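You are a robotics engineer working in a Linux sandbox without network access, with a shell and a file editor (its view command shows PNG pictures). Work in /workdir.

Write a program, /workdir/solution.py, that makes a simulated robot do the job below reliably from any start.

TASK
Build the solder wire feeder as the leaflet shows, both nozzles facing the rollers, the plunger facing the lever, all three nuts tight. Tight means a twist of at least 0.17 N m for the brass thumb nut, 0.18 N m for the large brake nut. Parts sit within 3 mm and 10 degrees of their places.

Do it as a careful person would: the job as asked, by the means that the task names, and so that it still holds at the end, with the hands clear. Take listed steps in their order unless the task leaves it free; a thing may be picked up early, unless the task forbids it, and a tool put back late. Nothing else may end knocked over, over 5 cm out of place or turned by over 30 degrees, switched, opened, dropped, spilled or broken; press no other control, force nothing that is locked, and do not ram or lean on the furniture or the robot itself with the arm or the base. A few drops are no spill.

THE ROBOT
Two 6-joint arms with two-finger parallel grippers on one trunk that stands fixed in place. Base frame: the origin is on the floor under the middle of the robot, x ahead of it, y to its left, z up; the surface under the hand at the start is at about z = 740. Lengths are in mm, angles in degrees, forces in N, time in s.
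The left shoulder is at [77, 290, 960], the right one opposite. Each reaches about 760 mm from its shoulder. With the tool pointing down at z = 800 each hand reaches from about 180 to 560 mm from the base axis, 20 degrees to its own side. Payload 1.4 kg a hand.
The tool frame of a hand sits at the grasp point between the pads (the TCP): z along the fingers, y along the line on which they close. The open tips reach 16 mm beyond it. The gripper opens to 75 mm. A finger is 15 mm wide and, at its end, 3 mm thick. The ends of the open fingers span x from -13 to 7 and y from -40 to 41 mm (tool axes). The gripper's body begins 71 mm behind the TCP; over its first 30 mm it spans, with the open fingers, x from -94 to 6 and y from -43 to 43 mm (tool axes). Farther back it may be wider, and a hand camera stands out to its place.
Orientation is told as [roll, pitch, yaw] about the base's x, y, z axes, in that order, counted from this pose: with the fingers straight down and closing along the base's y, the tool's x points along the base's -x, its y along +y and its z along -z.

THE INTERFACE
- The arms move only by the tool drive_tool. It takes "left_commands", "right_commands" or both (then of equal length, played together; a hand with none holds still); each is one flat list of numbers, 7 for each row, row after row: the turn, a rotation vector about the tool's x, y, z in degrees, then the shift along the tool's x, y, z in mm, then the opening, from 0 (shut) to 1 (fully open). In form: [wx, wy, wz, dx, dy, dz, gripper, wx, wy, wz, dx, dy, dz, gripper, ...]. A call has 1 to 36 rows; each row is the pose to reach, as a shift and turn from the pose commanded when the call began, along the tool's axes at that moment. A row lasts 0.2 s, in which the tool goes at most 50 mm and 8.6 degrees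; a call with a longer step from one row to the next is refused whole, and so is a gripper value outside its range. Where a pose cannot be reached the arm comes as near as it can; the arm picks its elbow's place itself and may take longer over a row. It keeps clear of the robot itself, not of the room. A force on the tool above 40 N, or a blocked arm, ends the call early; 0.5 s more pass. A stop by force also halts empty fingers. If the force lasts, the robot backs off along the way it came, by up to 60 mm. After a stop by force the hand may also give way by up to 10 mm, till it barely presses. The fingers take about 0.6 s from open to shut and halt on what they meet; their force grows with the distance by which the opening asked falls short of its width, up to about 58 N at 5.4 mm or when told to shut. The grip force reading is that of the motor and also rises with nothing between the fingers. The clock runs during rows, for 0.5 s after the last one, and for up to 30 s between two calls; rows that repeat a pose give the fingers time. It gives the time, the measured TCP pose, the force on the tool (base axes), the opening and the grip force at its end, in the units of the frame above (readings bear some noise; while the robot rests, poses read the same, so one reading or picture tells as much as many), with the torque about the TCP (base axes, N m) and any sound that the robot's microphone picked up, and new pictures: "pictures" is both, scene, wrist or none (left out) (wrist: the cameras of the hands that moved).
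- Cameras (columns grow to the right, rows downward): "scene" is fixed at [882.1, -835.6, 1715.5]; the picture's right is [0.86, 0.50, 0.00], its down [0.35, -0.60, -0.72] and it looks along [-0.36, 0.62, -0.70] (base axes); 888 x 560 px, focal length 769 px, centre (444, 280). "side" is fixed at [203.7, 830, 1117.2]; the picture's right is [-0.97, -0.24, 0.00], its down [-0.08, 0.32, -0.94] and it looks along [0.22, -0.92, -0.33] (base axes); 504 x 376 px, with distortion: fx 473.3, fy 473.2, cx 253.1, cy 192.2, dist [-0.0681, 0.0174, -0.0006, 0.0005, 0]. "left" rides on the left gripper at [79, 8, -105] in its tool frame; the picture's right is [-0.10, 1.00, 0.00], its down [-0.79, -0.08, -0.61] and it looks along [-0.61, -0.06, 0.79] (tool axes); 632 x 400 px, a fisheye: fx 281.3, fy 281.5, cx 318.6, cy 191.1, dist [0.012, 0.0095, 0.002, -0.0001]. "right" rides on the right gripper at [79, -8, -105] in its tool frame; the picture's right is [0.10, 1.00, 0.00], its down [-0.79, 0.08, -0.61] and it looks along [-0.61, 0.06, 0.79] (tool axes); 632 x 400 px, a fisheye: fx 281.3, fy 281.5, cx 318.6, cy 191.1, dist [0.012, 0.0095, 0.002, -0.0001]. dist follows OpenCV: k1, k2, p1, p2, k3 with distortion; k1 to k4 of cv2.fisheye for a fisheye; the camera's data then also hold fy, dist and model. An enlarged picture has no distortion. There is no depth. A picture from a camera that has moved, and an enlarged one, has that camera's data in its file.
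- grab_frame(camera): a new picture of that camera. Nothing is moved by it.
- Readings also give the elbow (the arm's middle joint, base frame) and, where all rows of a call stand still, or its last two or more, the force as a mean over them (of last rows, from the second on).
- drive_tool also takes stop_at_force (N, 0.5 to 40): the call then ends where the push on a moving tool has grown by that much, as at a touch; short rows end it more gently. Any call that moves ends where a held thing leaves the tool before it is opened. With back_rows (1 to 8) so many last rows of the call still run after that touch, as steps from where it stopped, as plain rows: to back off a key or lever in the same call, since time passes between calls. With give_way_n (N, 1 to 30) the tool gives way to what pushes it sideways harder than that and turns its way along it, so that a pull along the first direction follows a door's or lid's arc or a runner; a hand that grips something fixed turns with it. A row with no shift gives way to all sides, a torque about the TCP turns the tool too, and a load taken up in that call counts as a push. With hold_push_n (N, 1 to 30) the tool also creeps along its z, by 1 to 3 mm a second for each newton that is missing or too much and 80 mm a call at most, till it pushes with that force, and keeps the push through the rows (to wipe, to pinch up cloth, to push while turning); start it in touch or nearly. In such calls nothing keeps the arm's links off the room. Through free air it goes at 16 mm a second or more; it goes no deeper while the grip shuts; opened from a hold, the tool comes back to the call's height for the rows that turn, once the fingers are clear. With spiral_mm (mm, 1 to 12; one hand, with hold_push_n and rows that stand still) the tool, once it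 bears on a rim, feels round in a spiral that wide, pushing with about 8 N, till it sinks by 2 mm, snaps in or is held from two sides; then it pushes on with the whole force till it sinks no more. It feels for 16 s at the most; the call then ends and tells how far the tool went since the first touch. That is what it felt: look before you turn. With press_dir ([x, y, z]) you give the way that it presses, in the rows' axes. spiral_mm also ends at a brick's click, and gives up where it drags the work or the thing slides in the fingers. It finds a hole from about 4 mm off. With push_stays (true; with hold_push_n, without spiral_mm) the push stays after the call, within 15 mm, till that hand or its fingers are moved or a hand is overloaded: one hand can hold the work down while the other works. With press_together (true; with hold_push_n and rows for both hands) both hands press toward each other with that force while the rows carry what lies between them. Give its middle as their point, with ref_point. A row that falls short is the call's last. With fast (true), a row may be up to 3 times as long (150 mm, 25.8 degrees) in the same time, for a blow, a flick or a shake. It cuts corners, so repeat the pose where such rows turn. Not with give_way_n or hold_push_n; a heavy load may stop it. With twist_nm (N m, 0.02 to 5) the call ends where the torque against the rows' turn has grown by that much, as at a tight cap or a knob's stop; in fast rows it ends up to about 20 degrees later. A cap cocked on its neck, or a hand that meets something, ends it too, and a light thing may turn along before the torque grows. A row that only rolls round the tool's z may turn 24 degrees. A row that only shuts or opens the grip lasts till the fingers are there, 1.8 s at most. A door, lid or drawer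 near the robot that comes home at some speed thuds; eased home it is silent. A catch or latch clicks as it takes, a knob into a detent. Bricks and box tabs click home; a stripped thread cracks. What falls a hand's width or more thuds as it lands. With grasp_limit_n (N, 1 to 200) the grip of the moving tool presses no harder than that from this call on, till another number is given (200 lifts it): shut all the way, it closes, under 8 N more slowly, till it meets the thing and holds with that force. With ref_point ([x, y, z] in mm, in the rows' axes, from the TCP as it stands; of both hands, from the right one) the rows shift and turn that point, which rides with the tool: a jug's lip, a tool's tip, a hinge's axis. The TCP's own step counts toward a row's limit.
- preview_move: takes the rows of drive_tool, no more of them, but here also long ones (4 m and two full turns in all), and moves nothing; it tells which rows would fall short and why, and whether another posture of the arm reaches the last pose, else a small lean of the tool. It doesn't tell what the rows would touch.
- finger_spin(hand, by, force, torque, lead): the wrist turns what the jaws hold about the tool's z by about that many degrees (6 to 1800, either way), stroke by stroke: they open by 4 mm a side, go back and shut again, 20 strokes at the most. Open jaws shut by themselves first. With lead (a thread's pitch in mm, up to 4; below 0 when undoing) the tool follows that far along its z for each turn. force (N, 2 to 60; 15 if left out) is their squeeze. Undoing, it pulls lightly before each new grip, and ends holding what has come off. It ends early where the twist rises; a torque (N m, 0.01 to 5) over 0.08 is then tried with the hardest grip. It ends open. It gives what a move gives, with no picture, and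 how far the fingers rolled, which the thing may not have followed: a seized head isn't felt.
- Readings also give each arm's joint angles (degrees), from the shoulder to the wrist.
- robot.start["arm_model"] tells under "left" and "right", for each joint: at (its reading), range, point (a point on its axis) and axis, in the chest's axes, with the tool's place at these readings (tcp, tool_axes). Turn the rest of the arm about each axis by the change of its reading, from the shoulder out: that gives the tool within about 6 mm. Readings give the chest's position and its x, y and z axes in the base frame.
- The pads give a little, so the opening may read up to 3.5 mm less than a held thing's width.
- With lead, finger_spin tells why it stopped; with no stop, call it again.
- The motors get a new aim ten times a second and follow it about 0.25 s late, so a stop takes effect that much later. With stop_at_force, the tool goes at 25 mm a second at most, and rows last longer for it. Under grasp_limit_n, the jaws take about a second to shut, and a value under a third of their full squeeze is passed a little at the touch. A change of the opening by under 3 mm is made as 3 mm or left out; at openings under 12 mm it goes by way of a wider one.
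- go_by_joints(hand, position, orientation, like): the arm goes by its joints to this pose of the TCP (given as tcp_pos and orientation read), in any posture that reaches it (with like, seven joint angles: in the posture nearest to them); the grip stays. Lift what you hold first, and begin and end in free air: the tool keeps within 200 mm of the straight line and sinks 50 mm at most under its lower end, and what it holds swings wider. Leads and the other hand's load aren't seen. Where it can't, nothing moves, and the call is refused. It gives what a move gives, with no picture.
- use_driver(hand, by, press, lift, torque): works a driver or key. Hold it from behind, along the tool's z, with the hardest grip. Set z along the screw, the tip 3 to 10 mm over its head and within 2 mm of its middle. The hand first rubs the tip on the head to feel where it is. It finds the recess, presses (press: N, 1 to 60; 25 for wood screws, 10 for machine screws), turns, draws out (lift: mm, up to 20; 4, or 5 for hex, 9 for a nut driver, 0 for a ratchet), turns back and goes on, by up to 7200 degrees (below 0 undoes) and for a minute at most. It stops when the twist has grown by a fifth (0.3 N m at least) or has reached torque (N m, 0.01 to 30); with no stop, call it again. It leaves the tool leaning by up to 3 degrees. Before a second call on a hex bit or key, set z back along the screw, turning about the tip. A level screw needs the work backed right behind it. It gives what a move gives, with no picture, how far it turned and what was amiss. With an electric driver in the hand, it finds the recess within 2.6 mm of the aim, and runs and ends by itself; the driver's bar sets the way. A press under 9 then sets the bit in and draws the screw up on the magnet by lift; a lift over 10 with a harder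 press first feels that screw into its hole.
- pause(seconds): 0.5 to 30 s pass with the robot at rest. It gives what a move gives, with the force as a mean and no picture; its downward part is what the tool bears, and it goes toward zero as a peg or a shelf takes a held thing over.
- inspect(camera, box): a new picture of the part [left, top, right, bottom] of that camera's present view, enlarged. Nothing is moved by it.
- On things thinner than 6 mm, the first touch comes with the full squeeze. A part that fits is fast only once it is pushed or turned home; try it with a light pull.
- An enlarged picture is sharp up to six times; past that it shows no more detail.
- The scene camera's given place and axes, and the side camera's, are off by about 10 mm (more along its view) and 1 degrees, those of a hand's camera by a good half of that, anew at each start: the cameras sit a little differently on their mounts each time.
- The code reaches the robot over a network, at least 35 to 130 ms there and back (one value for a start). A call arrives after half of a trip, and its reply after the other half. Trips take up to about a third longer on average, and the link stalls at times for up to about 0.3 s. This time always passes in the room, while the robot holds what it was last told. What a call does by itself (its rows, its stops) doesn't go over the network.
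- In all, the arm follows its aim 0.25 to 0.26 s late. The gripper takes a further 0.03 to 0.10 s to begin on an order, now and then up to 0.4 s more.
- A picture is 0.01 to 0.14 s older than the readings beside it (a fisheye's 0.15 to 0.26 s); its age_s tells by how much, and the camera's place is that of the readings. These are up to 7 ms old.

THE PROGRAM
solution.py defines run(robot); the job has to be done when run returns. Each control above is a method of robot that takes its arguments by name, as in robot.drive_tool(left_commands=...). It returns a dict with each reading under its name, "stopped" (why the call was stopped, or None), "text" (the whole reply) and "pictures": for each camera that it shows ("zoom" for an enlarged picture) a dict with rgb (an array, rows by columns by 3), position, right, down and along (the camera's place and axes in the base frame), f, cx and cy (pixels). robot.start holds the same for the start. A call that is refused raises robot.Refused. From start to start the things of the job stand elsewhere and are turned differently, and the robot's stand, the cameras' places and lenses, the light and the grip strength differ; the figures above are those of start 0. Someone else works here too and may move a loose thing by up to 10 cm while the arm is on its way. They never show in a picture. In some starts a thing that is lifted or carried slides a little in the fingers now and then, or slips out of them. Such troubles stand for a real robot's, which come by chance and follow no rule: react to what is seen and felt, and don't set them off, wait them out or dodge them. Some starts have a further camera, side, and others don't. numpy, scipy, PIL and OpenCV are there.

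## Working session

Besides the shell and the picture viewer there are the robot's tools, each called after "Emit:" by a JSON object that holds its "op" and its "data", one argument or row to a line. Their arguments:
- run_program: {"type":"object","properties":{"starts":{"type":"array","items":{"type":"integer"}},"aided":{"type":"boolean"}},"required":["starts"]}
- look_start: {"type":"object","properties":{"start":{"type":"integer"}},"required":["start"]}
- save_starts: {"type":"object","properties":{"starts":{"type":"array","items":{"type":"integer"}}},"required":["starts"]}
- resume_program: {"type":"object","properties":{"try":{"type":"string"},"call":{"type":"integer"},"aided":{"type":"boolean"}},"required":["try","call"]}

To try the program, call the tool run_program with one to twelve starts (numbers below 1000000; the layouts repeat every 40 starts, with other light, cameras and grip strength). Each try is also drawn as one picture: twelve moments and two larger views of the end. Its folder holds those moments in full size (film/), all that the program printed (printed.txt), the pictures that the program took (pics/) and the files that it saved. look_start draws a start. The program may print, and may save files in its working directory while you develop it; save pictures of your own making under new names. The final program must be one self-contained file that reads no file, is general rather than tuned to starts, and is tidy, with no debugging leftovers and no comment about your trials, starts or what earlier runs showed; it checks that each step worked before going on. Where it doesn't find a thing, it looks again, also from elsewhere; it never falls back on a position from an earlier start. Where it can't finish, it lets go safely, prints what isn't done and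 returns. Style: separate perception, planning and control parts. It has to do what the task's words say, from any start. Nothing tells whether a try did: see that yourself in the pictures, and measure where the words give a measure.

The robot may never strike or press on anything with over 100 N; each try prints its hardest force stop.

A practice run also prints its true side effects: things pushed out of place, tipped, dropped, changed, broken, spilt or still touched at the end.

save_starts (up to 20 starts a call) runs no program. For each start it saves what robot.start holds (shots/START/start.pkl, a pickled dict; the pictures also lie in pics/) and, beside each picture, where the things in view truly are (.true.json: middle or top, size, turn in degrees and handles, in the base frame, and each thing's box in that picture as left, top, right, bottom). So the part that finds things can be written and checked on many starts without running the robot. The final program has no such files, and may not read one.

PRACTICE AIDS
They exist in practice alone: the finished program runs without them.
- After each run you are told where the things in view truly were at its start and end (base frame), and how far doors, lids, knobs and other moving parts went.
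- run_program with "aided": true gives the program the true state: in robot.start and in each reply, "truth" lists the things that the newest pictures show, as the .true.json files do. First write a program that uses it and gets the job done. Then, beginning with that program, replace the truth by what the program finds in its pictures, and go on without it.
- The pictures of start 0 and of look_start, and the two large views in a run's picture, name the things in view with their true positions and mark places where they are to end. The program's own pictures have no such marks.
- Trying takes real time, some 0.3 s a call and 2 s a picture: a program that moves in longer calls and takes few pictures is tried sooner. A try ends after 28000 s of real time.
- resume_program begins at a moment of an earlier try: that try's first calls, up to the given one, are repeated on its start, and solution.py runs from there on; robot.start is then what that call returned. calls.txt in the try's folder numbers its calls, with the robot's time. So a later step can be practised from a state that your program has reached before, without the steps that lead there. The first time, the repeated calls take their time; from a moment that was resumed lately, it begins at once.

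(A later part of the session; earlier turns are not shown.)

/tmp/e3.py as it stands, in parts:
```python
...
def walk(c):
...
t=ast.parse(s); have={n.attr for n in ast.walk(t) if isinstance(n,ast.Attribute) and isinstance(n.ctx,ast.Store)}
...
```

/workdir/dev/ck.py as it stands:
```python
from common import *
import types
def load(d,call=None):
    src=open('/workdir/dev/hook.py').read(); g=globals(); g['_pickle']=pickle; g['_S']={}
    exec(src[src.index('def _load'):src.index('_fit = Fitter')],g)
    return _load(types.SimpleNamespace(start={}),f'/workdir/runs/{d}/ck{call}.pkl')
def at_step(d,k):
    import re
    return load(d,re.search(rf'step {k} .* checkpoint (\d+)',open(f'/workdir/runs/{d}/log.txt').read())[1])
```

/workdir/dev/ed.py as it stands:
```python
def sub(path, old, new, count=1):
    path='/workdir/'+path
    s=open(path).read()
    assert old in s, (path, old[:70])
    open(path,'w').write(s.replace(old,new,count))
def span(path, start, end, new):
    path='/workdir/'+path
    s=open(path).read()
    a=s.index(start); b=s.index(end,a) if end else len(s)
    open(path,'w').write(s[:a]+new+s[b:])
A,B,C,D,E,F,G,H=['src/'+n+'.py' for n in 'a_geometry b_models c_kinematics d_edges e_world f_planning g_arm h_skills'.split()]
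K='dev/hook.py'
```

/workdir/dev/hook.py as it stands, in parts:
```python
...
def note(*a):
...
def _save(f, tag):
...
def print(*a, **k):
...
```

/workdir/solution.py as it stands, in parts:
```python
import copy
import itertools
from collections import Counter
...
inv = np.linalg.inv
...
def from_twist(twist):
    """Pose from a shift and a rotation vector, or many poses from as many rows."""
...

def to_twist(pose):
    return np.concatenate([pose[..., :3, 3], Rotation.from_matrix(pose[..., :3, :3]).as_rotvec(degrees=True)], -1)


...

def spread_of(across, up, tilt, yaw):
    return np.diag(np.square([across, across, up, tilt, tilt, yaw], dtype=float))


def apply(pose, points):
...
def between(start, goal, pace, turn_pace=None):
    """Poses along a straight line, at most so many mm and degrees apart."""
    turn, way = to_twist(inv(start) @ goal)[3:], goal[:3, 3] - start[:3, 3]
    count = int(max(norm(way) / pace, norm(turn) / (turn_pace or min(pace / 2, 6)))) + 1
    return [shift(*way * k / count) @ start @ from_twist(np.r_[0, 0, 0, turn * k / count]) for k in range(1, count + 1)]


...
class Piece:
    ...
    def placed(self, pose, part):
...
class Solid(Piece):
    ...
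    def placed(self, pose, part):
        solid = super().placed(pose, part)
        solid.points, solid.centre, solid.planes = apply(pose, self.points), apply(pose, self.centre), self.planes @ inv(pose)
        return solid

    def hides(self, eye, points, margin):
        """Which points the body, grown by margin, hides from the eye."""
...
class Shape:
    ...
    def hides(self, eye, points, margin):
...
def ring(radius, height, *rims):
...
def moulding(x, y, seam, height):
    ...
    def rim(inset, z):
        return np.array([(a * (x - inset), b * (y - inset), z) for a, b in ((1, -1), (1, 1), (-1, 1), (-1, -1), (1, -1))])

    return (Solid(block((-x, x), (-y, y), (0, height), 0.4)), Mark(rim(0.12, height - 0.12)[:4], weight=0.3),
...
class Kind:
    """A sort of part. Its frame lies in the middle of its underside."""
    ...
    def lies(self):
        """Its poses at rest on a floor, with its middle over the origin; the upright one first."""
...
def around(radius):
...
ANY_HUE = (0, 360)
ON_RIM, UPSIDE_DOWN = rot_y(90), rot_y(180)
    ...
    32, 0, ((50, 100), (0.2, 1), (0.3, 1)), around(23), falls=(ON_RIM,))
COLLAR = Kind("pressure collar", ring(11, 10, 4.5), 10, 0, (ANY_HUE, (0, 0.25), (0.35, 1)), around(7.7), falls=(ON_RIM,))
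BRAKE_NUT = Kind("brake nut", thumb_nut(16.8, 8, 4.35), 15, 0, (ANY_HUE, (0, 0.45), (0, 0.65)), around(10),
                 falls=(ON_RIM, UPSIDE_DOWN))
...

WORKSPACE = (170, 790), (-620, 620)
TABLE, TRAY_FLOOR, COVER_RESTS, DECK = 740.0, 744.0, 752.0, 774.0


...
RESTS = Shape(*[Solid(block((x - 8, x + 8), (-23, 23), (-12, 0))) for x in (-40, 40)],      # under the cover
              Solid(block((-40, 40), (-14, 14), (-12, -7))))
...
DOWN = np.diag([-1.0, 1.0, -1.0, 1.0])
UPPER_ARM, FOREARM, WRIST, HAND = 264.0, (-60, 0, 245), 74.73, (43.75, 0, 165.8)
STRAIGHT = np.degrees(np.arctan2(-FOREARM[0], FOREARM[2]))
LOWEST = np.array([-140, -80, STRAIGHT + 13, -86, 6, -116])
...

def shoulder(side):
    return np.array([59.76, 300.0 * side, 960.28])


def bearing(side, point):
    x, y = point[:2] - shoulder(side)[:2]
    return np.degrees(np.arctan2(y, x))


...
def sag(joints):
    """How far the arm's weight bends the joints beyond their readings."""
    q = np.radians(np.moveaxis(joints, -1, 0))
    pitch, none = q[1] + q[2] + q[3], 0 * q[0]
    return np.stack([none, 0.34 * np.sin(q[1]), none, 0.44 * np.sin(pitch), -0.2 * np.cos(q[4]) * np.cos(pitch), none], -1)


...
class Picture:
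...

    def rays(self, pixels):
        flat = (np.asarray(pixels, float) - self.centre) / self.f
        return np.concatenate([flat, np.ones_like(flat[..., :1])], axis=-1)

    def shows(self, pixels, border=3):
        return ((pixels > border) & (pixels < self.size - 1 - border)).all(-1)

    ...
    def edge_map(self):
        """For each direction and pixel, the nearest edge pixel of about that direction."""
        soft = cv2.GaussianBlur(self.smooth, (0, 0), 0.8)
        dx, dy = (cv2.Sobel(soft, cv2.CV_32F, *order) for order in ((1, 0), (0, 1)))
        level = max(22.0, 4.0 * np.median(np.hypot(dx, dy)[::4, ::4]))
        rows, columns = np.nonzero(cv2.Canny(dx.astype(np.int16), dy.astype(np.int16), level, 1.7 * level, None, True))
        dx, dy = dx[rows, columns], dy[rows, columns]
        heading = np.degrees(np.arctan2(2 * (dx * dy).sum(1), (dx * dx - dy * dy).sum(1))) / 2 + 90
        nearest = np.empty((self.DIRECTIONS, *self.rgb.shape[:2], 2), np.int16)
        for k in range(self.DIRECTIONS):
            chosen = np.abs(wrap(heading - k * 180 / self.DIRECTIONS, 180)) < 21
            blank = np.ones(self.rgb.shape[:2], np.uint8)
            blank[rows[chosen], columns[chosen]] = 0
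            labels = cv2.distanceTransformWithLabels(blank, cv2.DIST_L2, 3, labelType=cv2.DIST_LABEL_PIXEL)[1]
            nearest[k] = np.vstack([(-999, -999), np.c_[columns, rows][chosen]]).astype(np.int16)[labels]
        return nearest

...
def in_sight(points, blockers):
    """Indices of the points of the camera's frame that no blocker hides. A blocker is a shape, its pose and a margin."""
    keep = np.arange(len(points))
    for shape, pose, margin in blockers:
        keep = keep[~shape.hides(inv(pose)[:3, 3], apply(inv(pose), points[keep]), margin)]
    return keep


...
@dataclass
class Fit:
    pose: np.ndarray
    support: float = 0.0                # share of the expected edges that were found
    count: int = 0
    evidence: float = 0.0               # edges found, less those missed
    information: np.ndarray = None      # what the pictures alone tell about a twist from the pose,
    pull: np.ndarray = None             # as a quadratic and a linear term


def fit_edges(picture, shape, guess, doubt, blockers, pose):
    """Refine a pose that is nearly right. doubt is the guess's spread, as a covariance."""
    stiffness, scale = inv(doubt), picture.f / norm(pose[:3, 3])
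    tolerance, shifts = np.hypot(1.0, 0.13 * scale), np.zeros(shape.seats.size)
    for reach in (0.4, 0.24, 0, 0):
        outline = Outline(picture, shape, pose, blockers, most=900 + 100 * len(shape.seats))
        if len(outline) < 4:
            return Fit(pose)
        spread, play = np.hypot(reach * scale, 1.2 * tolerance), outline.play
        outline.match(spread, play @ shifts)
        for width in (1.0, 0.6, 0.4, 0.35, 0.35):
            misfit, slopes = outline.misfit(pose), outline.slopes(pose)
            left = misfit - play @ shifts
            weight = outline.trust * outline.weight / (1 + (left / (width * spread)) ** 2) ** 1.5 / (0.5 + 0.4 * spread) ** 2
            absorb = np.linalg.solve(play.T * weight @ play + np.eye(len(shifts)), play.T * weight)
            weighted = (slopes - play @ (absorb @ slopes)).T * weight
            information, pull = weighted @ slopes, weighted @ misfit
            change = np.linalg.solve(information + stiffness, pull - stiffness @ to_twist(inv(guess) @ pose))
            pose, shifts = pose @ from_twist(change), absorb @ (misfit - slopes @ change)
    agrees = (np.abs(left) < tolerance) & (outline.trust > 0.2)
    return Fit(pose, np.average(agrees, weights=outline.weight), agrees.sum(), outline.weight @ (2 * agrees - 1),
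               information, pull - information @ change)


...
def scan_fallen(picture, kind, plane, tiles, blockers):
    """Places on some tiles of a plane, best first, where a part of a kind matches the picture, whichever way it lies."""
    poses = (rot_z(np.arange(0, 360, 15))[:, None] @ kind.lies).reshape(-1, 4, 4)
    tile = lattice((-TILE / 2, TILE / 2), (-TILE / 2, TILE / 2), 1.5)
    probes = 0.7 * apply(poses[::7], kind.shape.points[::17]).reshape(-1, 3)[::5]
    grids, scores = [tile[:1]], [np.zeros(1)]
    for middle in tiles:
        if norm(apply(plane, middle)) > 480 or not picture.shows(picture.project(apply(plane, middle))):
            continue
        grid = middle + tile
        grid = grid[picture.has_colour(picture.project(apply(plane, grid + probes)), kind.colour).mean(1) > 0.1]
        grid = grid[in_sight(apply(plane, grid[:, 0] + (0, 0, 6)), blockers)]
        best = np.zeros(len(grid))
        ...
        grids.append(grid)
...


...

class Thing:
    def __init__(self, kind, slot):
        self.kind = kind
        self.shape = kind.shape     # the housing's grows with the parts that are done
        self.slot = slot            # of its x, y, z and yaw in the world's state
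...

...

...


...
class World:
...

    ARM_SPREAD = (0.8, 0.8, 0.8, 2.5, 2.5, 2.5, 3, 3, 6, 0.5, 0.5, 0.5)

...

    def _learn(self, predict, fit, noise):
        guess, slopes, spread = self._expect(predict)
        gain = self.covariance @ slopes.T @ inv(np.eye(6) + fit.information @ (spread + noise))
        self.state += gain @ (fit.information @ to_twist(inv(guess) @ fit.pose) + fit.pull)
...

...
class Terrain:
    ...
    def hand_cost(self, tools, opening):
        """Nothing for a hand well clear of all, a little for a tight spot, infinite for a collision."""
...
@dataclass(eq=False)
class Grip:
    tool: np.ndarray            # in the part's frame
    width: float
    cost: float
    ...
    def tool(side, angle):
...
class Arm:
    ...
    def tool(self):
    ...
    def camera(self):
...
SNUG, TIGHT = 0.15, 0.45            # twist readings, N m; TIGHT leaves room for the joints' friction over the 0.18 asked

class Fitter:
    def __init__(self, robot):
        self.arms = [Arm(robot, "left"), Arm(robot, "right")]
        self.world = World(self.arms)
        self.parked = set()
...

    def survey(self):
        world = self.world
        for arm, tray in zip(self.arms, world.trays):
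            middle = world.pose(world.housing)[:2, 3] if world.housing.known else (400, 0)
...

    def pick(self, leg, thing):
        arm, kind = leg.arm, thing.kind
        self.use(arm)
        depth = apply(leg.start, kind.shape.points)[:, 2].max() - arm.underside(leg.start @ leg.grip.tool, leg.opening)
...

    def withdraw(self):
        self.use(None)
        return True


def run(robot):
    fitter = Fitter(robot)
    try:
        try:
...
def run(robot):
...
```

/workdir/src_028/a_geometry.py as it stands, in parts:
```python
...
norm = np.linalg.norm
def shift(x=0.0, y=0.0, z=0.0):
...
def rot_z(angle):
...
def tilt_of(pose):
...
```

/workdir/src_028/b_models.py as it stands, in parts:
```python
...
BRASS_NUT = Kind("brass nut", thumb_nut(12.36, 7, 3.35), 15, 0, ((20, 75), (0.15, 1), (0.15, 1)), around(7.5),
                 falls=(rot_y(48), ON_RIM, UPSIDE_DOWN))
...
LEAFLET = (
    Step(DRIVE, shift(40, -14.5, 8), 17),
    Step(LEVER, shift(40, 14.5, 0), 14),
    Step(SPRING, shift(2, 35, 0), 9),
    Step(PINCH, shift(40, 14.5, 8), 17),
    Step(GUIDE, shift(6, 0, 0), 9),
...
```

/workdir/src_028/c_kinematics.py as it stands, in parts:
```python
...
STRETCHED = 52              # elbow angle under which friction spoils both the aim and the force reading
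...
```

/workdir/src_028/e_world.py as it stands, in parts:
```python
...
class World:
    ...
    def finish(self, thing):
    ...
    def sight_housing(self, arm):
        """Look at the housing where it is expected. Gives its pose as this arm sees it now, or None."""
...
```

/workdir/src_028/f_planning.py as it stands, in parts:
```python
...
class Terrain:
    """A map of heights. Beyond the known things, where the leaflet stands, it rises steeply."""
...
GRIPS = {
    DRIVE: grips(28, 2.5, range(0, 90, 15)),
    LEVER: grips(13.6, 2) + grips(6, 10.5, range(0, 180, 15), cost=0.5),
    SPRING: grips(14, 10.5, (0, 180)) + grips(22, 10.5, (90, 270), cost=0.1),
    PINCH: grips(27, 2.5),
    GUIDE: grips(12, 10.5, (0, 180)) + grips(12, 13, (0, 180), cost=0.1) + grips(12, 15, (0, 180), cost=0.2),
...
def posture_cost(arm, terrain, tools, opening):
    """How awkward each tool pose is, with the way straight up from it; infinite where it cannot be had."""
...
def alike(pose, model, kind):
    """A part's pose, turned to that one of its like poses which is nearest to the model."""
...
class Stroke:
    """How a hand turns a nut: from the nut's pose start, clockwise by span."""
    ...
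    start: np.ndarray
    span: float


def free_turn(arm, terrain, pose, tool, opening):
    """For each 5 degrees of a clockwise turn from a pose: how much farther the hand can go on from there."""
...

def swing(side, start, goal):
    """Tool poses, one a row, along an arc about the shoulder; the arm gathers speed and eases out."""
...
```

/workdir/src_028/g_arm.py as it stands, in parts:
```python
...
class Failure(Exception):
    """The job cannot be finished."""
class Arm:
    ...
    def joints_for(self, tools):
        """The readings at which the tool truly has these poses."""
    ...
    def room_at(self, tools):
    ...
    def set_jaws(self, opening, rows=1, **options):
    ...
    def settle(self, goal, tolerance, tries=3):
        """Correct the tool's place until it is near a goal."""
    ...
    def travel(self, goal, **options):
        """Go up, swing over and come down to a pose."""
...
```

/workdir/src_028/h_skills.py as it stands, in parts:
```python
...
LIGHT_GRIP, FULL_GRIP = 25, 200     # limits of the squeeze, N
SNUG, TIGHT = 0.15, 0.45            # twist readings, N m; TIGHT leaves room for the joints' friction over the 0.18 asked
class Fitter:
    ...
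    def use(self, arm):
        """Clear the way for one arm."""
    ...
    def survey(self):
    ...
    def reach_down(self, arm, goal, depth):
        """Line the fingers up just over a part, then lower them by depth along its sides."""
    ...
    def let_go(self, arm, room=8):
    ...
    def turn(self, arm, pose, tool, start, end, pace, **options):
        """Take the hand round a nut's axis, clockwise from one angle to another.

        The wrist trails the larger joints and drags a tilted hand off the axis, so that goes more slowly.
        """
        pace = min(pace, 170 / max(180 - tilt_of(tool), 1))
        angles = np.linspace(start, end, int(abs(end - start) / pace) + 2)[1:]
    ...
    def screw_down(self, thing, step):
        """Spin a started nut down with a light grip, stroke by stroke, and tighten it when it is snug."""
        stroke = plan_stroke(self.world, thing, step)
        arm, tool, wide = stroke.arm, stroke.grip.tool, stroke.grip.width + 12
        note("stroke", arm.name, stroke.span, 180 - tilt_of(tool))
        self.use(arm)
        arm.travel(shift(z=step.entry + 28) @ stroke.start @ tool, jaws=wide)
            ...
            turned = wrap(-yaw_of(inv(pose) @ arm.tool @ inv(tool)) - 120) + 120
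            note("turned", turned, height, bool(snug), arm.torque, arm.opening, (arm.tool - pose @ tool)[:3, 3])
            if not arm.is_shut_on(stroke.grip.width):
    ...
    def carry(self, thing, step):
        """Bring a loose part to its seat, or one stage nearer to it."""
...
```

```bash
cd /workdir; cat > dev/x6.py <<'E'
def experiment(robot):
    f = Fitter(robot)
    f.survey()
    w = f.world; arm = f.arms[1]; step = LEAFLET[10]
    thing = next(p for p in w.parts if p.kind is BRASS_NUT)
    while thing.seat is None:
        f.carry(thing, step)
    f.use(arm)
    _save(f, 'nut on')
    for g in GRIPS[BRASS_NUT][3:5]:
        ter = Terrain(w, thing); seat = w.pose(w.housing) @ step.seat
        poses, spans = free_turn(arm, ter, seat, g.tool, 37)
        pose, span = poses[spans.argmax()], spans.max()
        arm.travel(shift(z=36) @ pose @ g.tool, jaws=37)
        pose = shift(z=5) @ alike(f.sight_housing(arm) @ step.seat, pose, BRASS_NUT)
        f.reach_down(arm, pose @ g.tool, 12)
        def tell(tag, b):
            goal = pose @ rot_z(-b) @ g.tool
            h = w.sight_housing(arm)
            h = None if h is None else (h @ step.seat - pose)[:2, 3]
            note('END', round(180 - tilt_of(g.tool)), tag, b, 'off', (arm.tool - goal)[:3, 3].round(1), 'dq', (arm.joints - arm.joints_for(goal)).round(1), 'F', arm.force, 'o', arm.opening, 'seen', h)
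        for tag, opts in (('twist', dict(rest=0, twist_nm=SNUG)), ('plain', dict(rest=0)), ('twist2', dict(rest=2, twist_nm=SNUG))):
            arm.settle(pose @ g.tool, 2.2, 2)
            arm.set_jaws(0, grasp_limit_n=LIGHT_GRIP)
            tell('shut', 0)
            f.turn(arm, pose, g.tool, 0, span, 21, free=False, **opts)
            tell(tag, span)
            arm.set_jaws(37)
            tell('open', span)
            f.turn(arm, pose, g.tool, span, 0, 21)
        f.let_go(arm)
E
dev/build.sh dev/x6.py
```

```text
built 2132 lines
```

Emit:
{"op": "run_program", "data": {
  "starts": [239]
}}

```text
start 239: the program ran to its end; ended at 289 s after 148 calls; force stops 0; side effects: none; picture: runs/031_start239/film.png
truly, at the start (base frame, mm): feeder housing middle [414.0, -94.0, 787.0], turned 1.0 degrees; drive roller middle [483.0, -312.0, 751.0], turned -92.0 degrees; pinch lever middle [598.0, -350.0, 756.0], turned -92.0 degrees; pinch roller middle [481.0, -372.0, 751.0], turned -92.0 degrees; spring block middle [592.0, -465.0, 754.0], turned -92.0 degrees; wire guide middle [546.0, -319.0, 755.0], turned -2.0 degrees; wire guide middle [544.0, -389.0, 755.0], turned -2.0 degrees; spacer sleeve middle [480.0, -432.0, 757.0], turned -92.0 degrees; spacer sleeve middle [478.0, -477.0, 757.0], turned -92.0 degrees; amber roller cover middle [606.0, -46.0, 754.0], turned -80.0 degrees; brake disc middle [372.0, 239.0, 748.0], turned -80.0 degrees; small solder spool middle [458.0, 324.0, 760.0], turned -80.0 degrees; pressure collar middle [385.0, 170.0, 749.0], turned -80.0 degrees; brass thumb nut middle [473.0, 243.0, 751.0], turned 100.0 degrees; brass thumb nut middle [484.0, 184.0, 751.0], turned 100.0 degrees; large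 brake nut middle [359.0, 308.0, 751.0], turned 100.0 degrees
truly, at the end (base frame, mm): feeder housing middle [415.0, -94.0, 787.0], turned 1.0 degrees; drive roller middle [483.0, -312.0, 751.0], turned -92.0 degrees; pinch lever middle [598.0, -350.0, 756.0], turned -92.0 degrees; pinch roller middle [481.0, -372.0, 751.0], turned -92.0 degrees; spring block middle [592.0, -465.0, 754.0], turned -92.0 degrees; wire guide middle [546.0, -319.0, 755.0], turned -2.0 degrees; wire guide middle [544.0, -389.0, 755.0], turned -2.0 degrees; spacer sleeve middle [480.0, -432.0, 757.0], turned -92.0 degrees; spacer sleeve middle [478.0, -477.0, 757.0], turned -92.0 degrees; amber roller cover middle [606.0, -46.0, 754.0], turned -80.0 degrees; brake disc middle [372.0, 239.0, 748.0], turned -80.0 degrees; small solder spool middle [458.0, 324.0, 760.0], turned -80.0 degrees; pressure collar middle [385.0, 170.0, 749.0], turned -80.0 degrees; brass thumb nut middle [473.0, 243.0, 751.0], turned 100.0 degrees; brass thumb nut middle [520.0, -73.0, 817.0], turned -124.0 degrees; large brake nut middle [360.0, 308.0, 751.0], turned 100.0 degrees
```

```bash
cd /workdir; grep "END " runs/031_start239/log.txt | sed 's/  */ /g; s/^.*END//' | cut -c1-160
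```

```text
 20 shut 0 off [-0.1 0.3 -1.6] dq [ 0.1 -0.2 0.8 -0.7 0.1 -0. ] F [ 2.9 1. -0.9] o 23.80 seen [-0.05 -0.06]
 20 twist 145 off [-0.7 -1.1 -2.3] dq [ 0. -0.7 1.9 -1.6 -0.3 -2.3] F [-6.2 -4.3 0.4] o 23.80 seen [-0.9 -0.86]
 20 open 145 off [-1.2 -1.5 -2.3] dq [ 0. -0.5 1.4 -0.8 -0.1 -0.6] F [-6.6 -2.9 -0.4] o 36.80 seen [-0.82 -0.9 ]
 20 shut 0 off [ 0.1 0. -2. ] dq [-0.2 0.2 0.1 -0.1 -0.2 -0.2] F [-8.4 -2.6 0.4] o 24.00 seen [ 0.06 -0.52]
 20 plain 145 off [-0.5 -0.9 -1.7] dq [ 0.1 -0.1 0.7 -0.7 0.1 -2.1] F [1.9 0.5 2.3] o 24.00 seen [-0.68 -0.62]
 20 open 145 off [-1.3 -1.4 -2. ] dq [ 0.1 -0.2 0.8 -0.2 0.3 -0.1] F [-5.8 -3.6 -0.4] o 37.00 seen [-0.6 -0.73]
 20 shut 0 off [ 0.1 -0.6 -1.7] dq [-0.2 0.5 -0.5 0.4 -0.2 -0.4] F [-2.8 -0.8 1.2] o 24.00 seen [-0.14 -0.24]
 20 twist2 145 off [-1.2 -0.3 -1.8] dq [ 0.2 -0.8 2. -1.3 0.1 -0.5] F [-6. -3.2 -0.9] o 24.00 seen [-0.84 -0.56]
 20 open 145 off [-1. -0.1 -0.7] dq [ 0.2 -0.6 1.4 -0.8 0.1 -0.3] F [-6.6 -3.7 -0.7] o 37.00 seen [-0.84 -0.43]
 30 shut 0 off [-0.3 0. 0.6] dq [ 0.1 -0.2 0.3 -0.1 -0.2 0. ] F [3.7 0.5 1.6] o 23.90 seen [-0.06 -1.77]
 30 twist 150 off [-0.1 -1.8 -0.1] dq [ 0.1 0.2 -0.2 0.3 0.3 -0.8] F [-5. -5.7 -0.3] o 23.80 seen [-1.36 -0.45]
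 30 open 150 off [-0.8 -0.7 -0.5] dq [ 0.2 0.1 -0.1 0.4 0.4 -0. ] F [ 1.4 -0.1 0.9] o 36.80 seen [-1.09 -0.95]
 30 shut 0 off [-1.1 1. -0.7] dq [-0.3 -0.1 0.6 -0.2 -1. -0.5] F [6.5 0.9 4. ] o 23.70 seen [-1.05 0.03]
 30 plain 150 off [-0.2 -1.5 -1. ] dq [ 0.2 -0.1 0.6 -0.6 0.5 -1.7] F [-6.4 -5.8 0.1] o 23.50 seen [-1.2 -0.4]
 30 open 150 off [ 0.2 0.3 -0.4] dq [ 0.4 0.5 -0.7 0.5 0.7 0.3] F [-4. -2.9 0.2] o 36.50 seen [-1.31 -0.75]
 30 shut 0 off [-0.7 1.4 0.1] dq [-0.1 0.6 -1. 0.9 -0.6 -0.4] F [-2.8 -1.5 1.8] o 23.50 seen [-0.59 -0.11]
 30 twist2 150 off [ 0.1 -2. -0.8] dq [ 0.2 -0.2 0.7 -0.5 0.7 -0.6] F [-5.3 -4.1 0.4] o 23.40 seen [-0.95 -0.83]
 30 open 150 off [ 0.4 -1.5 -0.9] dq [ 0.2 -0.1 0.6 -0.4 0.7 0.1] F [-5.7 -4.6 -1.5] o 37.40 seen [-0.92 -0.74]
```

```bash
cd /workdir/dev; cat > /tmp/e5.py <<'E'
from ed import *
sub(H,'''        """Take the hand round a nut's axis, clockwise from one angle to another.

        The wrist trails the larger joints and drags a tilted hand off the axis, so that goes more slowly.
        """
''','''        """Take the hand round a nut's axis, clockwise from one angle to another; more slowly the more it is tilted."""
''')
sub(H,"(arm.tool - pose @ tool)[:3, 3])","(arm.tool - pose @ rot_z(-turned) @ tool)[:3, 3])")
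span(F,'def free_turn(','def swing(','''def free_turn(arm, terrain, pose, tool, opening, least_elbow=0):
    """For each 5 degrees of a clockwise turn from a pose: how much farther the hand can go on from there."""
    poses = pose @ rot_z(-np.arange(0, 360, 5))
    free = np.isfinite(posture_cost(arm, terrain, poses @ tool, opening))
    free &= (arm.room_at(poses @ tool) > 5) & (arm.joints_for(poses @ tool)[:, 2] > least_elbow)
    return poses, 5 * np.array([max(np.roll(free, -k).argmin() - 1, 0) for k in range(len(free))])


def plan_stroke(world, thing, step):
    """A long stroke with an upright hand, if it can be without stretching the arm."""
    terrain, seat, strokes = Terrain(world, thing), world.pose(world.housing) @ step.seat, []
    for arm, grip in itertools.product(world.arms, GRIPS[thing.kind]):
        for least_elbow, worth in ((STRETCHED, 1), (STRETCHED - 8, 0.7), (0, 0.4)):
            poses, spans = free_turn(arm, terrain, seat, grip.tool, grip.width + 12, least_elbow)
            worth = worth * spans.max() / (1 + grip.cost) - norm((arm.tool - seat)[:3, 3]) / 30
            if spans.max() >= 20:
                strokes.append(Stroke(arm, grip, poses[spans.argmax()], spans.max(), worth))
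    return max(strokes, key=lambda stroke: stroke.worth, default=None)


''')
sub(F,'''    span: float
''','''    span: float
    worth: float
''')
sub(H,'''        stroke = plan_stroke(self.world, thing, step)
''','''        stroke = plan_stroke(self.world, thing, step)
        if stroke is None:
            raise Failure(f"no hand can turn the {step.kind.name}")
''')
E
PYTHONPATH=. python3 /tmp/e5.py; cd ..; dev/build.sh; cd dev; cat > a15.py <<'E'
from ck import *
for d in sorted(glob.glob('/workdir/runs/02[45679]_*')):
    d=d.split('/')[-1]
    try: f=at_step(d,9)
    except Exception: continue
    w=f.world; out=[]
    for k in range(9,15):
        step=LEAFLET[k]; thing=next(p for p in w.parts if p.kind is step.kind and not p.done); thing.seat=step.seat
        if step.pitch:
            s=plan_stroke(w,thing,step); q=s.arm.joints_for(s.start@rot_z(-np.linspace(0,s.span,7))@s.grip.tool)
            if s.span<200 or q[:,2].min()<52: out.append(f"{k} {s.arm.name} tilt{180-tilt_of(s.grip.tool):.0f} span{s.span} el{q[:,2].min():.0f}")
        w.finish(thing)
    if out: print(d,int(d[9:])%40,out)
E
python3 a15.py
```

```text
built 2104 lines
024_start56 16 ['14 right tilt10 span220 el52']
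024_start57 17 ['10 right tilt10 span220 el44']
024_start87 7 ['9 left tilt20 span120 el54', '10 left tilt38 span105 el54']
024_start90 10 ['10 left tilt10 span90 el113']
025_start123 3 ['9 right tilt30 span135 el54']
025_start128 8 ['10 right tilt30 span140 el54']
025_start136 16 ['14 right tilt20 span175 el52']
025_start141 21 ['14 left tilt38 span100 el54']
026_start162 2 ['9 right tilt20 span120 el53', '10 left tilt30 span125 el55']
026_start167 7 ['9 left tilt20 span120 el54', '10 left tilt38 span105 el55']
026_start181 21 ['9 left tilt10 span220 el51', '14 left tilt38 span100 el53']
026_start182 22 ['14 left tilt30 span115 el53']
026_start183 23 ['10 right tilt30 span130 el55']
027_start225 25 ['14 left tilt20 span155 el53']
027_start226 26 ['10 left tilt30 span130 el54']
027_start228 28 ['14 right tilt20 span140 el53']
027_start232 32 ['14 right tilt10 span220 el49']
027_start234 34 ['14 right tilt10 span115 el115']
027_start235 35 ['10 right tilt30 span130 el55']
029_start239 39 ['10 right tilt20 span120 el53']
029_start262 22 ['14 left tilt30 span120 el53']
029_start263 23 ['10 right tilt30 span130 el55']
```

```bash
cd /workdir; cat runs/02[4569]_*/log.txt | grep -o "heard: [a-z ]*" | sort | uniq -c; cat runs/02[459]_*/log.txt | grep -B1 -A0 "turned.*" >/dev/null; python3 - <<'E'
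import glob,re,numpy as np
T=[];Fr=[]
for f in glob.glob('runs/02[459]_*/log.txt'):
    for l in open(f):
        if '] tighten' in l:
            v=float(re.findall(r'\[([^\]]*)\]',l)[1].split()[2])
            if v>0.45:T.append(v)
        if '] turned' in l and 'False' in l and float(l.split('turned ')[1].split()[1])>1.5: Fr.append(float(re.findall(r'\[([^\]]*)\]',l)[1].split()[2]))
print(len(T),np.percentile(T,[0,50,90,100]),len(Fr),np.percentile(Fr,[0,50,99,100]))
E
dev/build.sh final; python3 - <<'E'
import ast,re
s=open('/workdir/solution.py').read(); t=ast.parse(s)
names=[n.name for n in ast.walk(t) if isinstance(n,(ast.FunctionDef,ast.ClassDef))]+[x.id for n in t.body if isinstance(n,ast.Assign) for x in ast.walk(n.targets[0]) if isinstance(x,ast.Name)]
print('unused',[n for n in names if len(re.findall(r'\b'+n+r'\b',s))<2], 'rays' , len(re.findall(r'\.rays\b',s)))
print('nodoc',[n.name for n in ast.walk(t) if isinstance(n,(ast.FunctionDef,ast.ClassDef)) and not ast.get_docstring(n) and n.end_lineno-n.lineno>5 and n.name!='__init__'])
print('long',[(i+1,len(l)) for i,l in enumerate(s.split('\n')) if len(l)>120])
E
sed -n 110,135p src/a_geometry.py; sed -n 1,4p src/d_edges.py
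```

```text
      1 heard: thud 
84 [0.46 0.49 0.54 0.63] 729 [-0.02  0.05  0.1   0.12]
built 1944 lines
unused ['__len__'] rays 0
nodoc ['Fit', 'Thing', 'Grip', 'Fitter', 'run', '_learn', 'survey', 'pick']
long [(150, 126), (271, 122), (343, 121), (470, 123), (540, 121), (639, 125), (740, 121), (1073, 125), (1122, 121), (1145, 121), (1234, 124), (1302, 121), (1359, 133), (1387, 122), (1576, 121)]


class Piece:
    """Sample points along edges: place, step along the edge, both faces' normals, whether a crease, weight."""

    samples: np.ndarray
    part = -1

    def placed(self, pose, part):
        piece = copy.copy(self)
        vectors = self.samples[:, 3:12].reshape(-1, 3, 3) @ pose[:3, :3].T
        piece.samples = np.c_[apply(pose, self.samples[:, :3]), vectors.reshape(-1, 9), self.samples[:, 12:] * (1, 0.3)]
        piece.part = part
        return piece


class Solid(Piece):
    """A convex body."""

    def __init__(self, points, crease=35.0, weight=1.0):
        hull = ConvexHull(np.asarray(points, float))
        self.points = hull.points[hull.vertices]
        self.planes = hull.equations[np.unique(hull.equations.round(4), axis=0, return_index=True)[1]]
        self.centre = (self.points.min(0) + self.points.max(0)) / 2
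        self.radius = norm(self.points - self.centre, axis=1).max()
        face, corner = np.nonzero(hull.neighbors > np.arange(len(hull.neighbors))[:, None])
# =============================================================================
# Perception: fitting the edges of known shapes to pictures
# =============================================================================
```

```bash
cd /workdir/dev; cat > /tmp/e6.py <<'E'
from ed import *
sub(A,'import copy\n','''"""Builds the solder wire feeder in the leaflet's order and tightens its three nuts.

Perception fits edge models of the parts to enlarged pictures of the hand cameras, and learns from the same pictures
how the arms' readings err. Planning picks an arm, a grip and, if need be, a resting place for each part. Control
carries the part, lines it up with its pins by sight, pushes or screws it home, and looks whether it sits right.
"""

import copy
''')
sub(A,'''    return [shift(*way * k / count) @ start @ from_twist(np.r_[0, 0, 0, turn * k / count]) for k in range(1, count + 1)]''',
'''    shares = np.arange(1, count + 1) / count
    return [shift(*way * share) @ start @ from_twist(np.r_[0, 0, 0, turn * share]) for share in shares]''')
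sub(A,'''        solid.points, solid.centre, solid.planes = apply(pose, self.points), apply(pose, self.centre), self.planes @ inv(pose)
''','''        solid.points, solid.centre = apply(pose, self.points), apply(pose, self.centre)
        solid.planes = self.planes @ inv(pose)
''')
sub(A,'''def spread_of(across, up, tilt, yaw):
''','''def spread_of(across, up, tilt, yaw):
    """The covariance of a twist with these standard deviations."""
''')
sub(A,'''def to_twist(pose):
''','''def to_twist(pose):
    """The shift and the rotation vector of a pose."""
''')
sub(A,'''    def placed(self, pose, part):
        piece =''','''    def placed(self, pose, part):
        """A copy at a pose on a larger shape, where its edges count for less."""
        piece =''')
sub(B,'''        return np.array([(a * (x - inset), b * (y - inset), z) for a, b in ((1, -1), (1, 1), (-1, 1), (-1, -1), (1, -1))])
''','''        corners = (1, -1), (1, 1), (-1, 1), (-1, -1), (1, -1)
        return np.array([(a * (x - inset), b * (y - inset), z) for a, b in corners])
''')
sub(B,'''COLLAR = Kind("pressure collar", ring(11, 10, 4.5), 10, 0, (ANY_HUE, (0, 0.25), (0.35, 1)), around(7.7), falls=(ON_RIM,))''',
'''COLLAR = Kind("pressure collar", ring(11, 10, 4.5), 10, 0, (ANY_HUE, (0, 0.25), (0.35, 1)), around(7.7),
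              falls=(ON_RIM,))''')
sub(B,'''WORKSPACE = (170, 790), (-620, 620)
TABLE, TRAY_FLOOR, COVER_RESTS, DECK = 740.0, 744.0, 752.0, 774.0
''','''WORKSPACE = (170, 790), (-620, 620)     # ranges of x and y in which things are looked for
TABLE = 740.0
TRAY_FLOOR, COVER_RESTS, DECK = TABLE + 4, TABLE + 12, TABLE + 34
''')
span(C,'STRAIGHT =','def shoulder','''STRAIGHT = np.degrees(np.arctan2(-FOREARM[0], FOREARM[2]))      # elbow angle at full reach
LOWEST = np.array([-140, -80, STRAIGHT + 13, -86, 6, -116])
HIGHEST = np.array([165, 110, 165, 86, 174, 116])
STRETCHED = 52              # elbow angle under which friction spoils both the aim and the force reading
FRICTION_LAG = np.array([0.08, 0.24, 0.14, 0.46, 0.52, 0.53])   # how far each motor stays behind its aim
BACKLASH = np.array([0.15, 0.03, 0.02, 0.03, 0.1, 0.06])        # how far each link stays behind its motor


''')
sub(C,'''def bearing(side, point):
''','''def bearing(side, point):
    """The heading from a shoulder to a point; side is 1 for the left arm and -1 for the right."""
''')
sub(C,'''    return np.stack([none, 0.34 * np.sin(q[1]), none, 0.44 * np.sin(pitch), -0.2 * np.cos(q[4]) * np.cos(pitch), none], -1)''',
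'''    bends = none, 0.34 * np.sin(q[1]), none, 0.44 * np.sin(pitch), -0.2 * np.cos(q[4]) * np.cos(pitch), none
    return np.stack(bends, -1)''')
span(D,'    def rays(','    def shows(','')
sub(D,'''        rows, columns = np.nonzero(cv2.Canny(dx.astype(np.int16), dy.astype(np.int16), level, 1.7 * level, None, True))
''','''        rows, columns = np.nonzero(cv2.Canny(np.int16(dx), np.int16(dy), level, 1.7 * level, None, True))
''')
sub(D,'''            weight = outline.trust * outline.weight / (1 + (left / (width * spread)) ** 2) ** 1.5 / (0.5 + 0.4 * spread) ** 2
''','''            weight = outline.trust * outline.weight / (1 + (left / (width * spread)) ** 2) ** 1.5
            weight /= (0.5 + 0.4 * spread) ** 2
''')
sub(D,'''class Fit:
''','''class Fit:
    """A shape's pose in a picture, and how well the picture bears it out."""
''')
sub(D,'''    """Places on some tiles of a plane, best first, where a part of a kind matches the picture, whichever way it lies."""''','''    """Places on some tiles of a plane, best first, where a kind matches the picture, whichever way it lies."""''')
sub(D,'''    """Indices of the points of the camera's frame that no blocker hides. A blocker is a shape, its pose and a margin."""''','''    """Indices of the points that no blocker hides from the camera. A blocker is a shape, its pose and a margin."""''')
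sub(E,'''class Thing:
''','''class Thing:
    """One thing on the table, and what has become of it."""

''')
sub(E,'''    ARM_SPREAD = (0.8, 0.8, 0.8, 2.5, 2.5, 2.5, 3, 3, 6, 0.5, 0.5, 0.5)''','''    ARM_SPREAD = (0.8, 0.8, 0.8, 2.5, 2.5, 2.5, 3, 3, 6, 0.5, 0.5, 0.5)     # six joints, then the mount's twist''')
sub(E,'''    def _learn(self, predict, fit, noise):
''','''    def _learn(self, predict, fit, noise):
        """Correct the state by a fit of a pose that follows from it."""
''')
sub(F,'''class Grip:
''','''class Grip:
    """A way to hold a part."""
''')
sub(H,'''class Fitter:
''','''class Fitter:
    """Does the job with one arm at a time, the other parked."""

''')
sub(H,'''    def survey(self):
''','''    def survey(self):
        """Find the housing, calibrate each arm on it, then find the trays and all parts."""
''')
sub(H,'''    def pick(self, leg, thing):
''','''    def pick(self, leg, thing):
        """Take a part up, and see how it sits in the fingers."""
''')
sub(H,'''    def withdraw(self):
''','''    def withdraw(self):
        """Park both hands clear of the feeder."""
''')
sub(H,'''def run(robot):
''','''def run(robot):
    """Build the feeder; if that cannot be finished, let go and tell what is left."""
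''')
E
PYTHONPATH=. python3 /tmp/e6.py; cd ..; dev/build.sh final; awk 'length>120{print NR": "$0}' solution.py
```

```text
built 1969 lines
1091:             patches += [(COVER_RESTS + bar.points[:, 2].max(), apply(world.cover_rests, bar.points)) for bar in RESTS.solids]
1141:     release: np.ndarray = None  # of a grip for turning a part over: the tool, in the part's frame at rest, as it lets go
1164:             for side in (0, 180) for face in range(0, 360, 90) for tilt, lean in ((0, 0), (22, 0), (-33, -12), (45, 12))]
1253:     return next((width + room for room in (20, 16) if terrain.hand_cost(tool[None], width + 1.4 * room)[0] < 9), width + 13)
1321:     """How to swing one end of the cover toward the robot, about the rest under its other end, for a hand to reach it."""
1378:         return np.r_[heading, np.hypot(x, y), z, Rotation.from_matrix((rot_z(-heading) @ tool @ DOWN)[:3, :3]).as_euler("xyz", True)]
1406:     """An arm with its hand camera. Poses here are true ones: the readings, corrected by what is known of their errors."""
1595: SNUG, TIGHT = 0.15, 0.45            # twist readings, N m; TIGHT leaves room for the joints' friction over the 0.18 asked
```

```bash
cd /workdir/dev; cat > /tmp/e7.py <<'E'
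from ed import *
sub(F,'''            patches += [(COVER_RESTS + bar.points[:, 2].max(), apply(world.cover_rests, bar.points)) for bar in RESTS.solids]
''','''            patches += [(COVER_RESTS + bar.points[:, 2].max(), apply(world.cover_rests, bar.points))
                        for bar in RESTS.solids]
''')
sub(F,"# of a grip for turning a part over: the tool, in the part's frame at rest, as it lets go","# for turning a part over: the tool as it lets go, in the frame of the part at rest")
sub(F,'''            for side in (0, 180) for face in range(0, 360, 90) for tilt, lean in ((0, 0), (22, 0), (-33, -12), (45, 12))]''','''            for side in (0, 180) for face in range(0, 360, 90)
            for tilt, lean in ((0, 0), (22, 0), (-33, -12), (45, 12))]''')
sub(F,'''    return next((width + room for room in (20, 16) if terrain.hand_cost(tool[None], width + 1.4 * room)[0] < 9), width + 13)''',
'''    return width + next((room for room in (20, 16) if terrain.hand_cost(tool[None], width + 1.4 * room)[0] < 9), 13)''')
sub(F,'''How to swing one end of the cover toward the robot, about the rest under its other end, for a hand to reach it.''','''How to swing one end of a cover that is out of reach toward the robot, about the rest under its other end.''')
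sub(F,'''        return np.r_[heading, np.hypot(x, y), z, Rotation.from_matrix((rot_z(-heading) @ tool @ DOWN)[:3, :3]).as_euler("xyz", True)]''',
'''        turn = Rotation.from_matrix((rot_z(-heading) @ tool @ DOWN)[:3, :3])
        return np.r_[heading, np.hypot(x, y), z, turn.as_euler("xyz", degrees=True)]''')
sub(G,'''An arm with its hand camera. Poses here are true ones: the readings, corrected by what is known of their errors.''','''An arm with its hand camera. Its poses are the readings, corrected by what is known of their errors.''')
sub(H,"# twist readings, N m; TIGHT leaves room for the joints' friction over the 0.18 asked","# twist readings, N m: the twist asked, with room for the joints' friction")
E
PYTHONPATH=. python3 /tmp/e7.py; cd ..; dev/build.sh final; awk 'length>120{print NR": "$0}' solution.py; grep -n "note\b" solution.py; dev/build.sh; rm -rf src_032; cp -r src src_032
```

```text
built 1972 lines
1006:        """Tell whether a thing is at a place; if so, note how it lies."""
built 2132 lines
```

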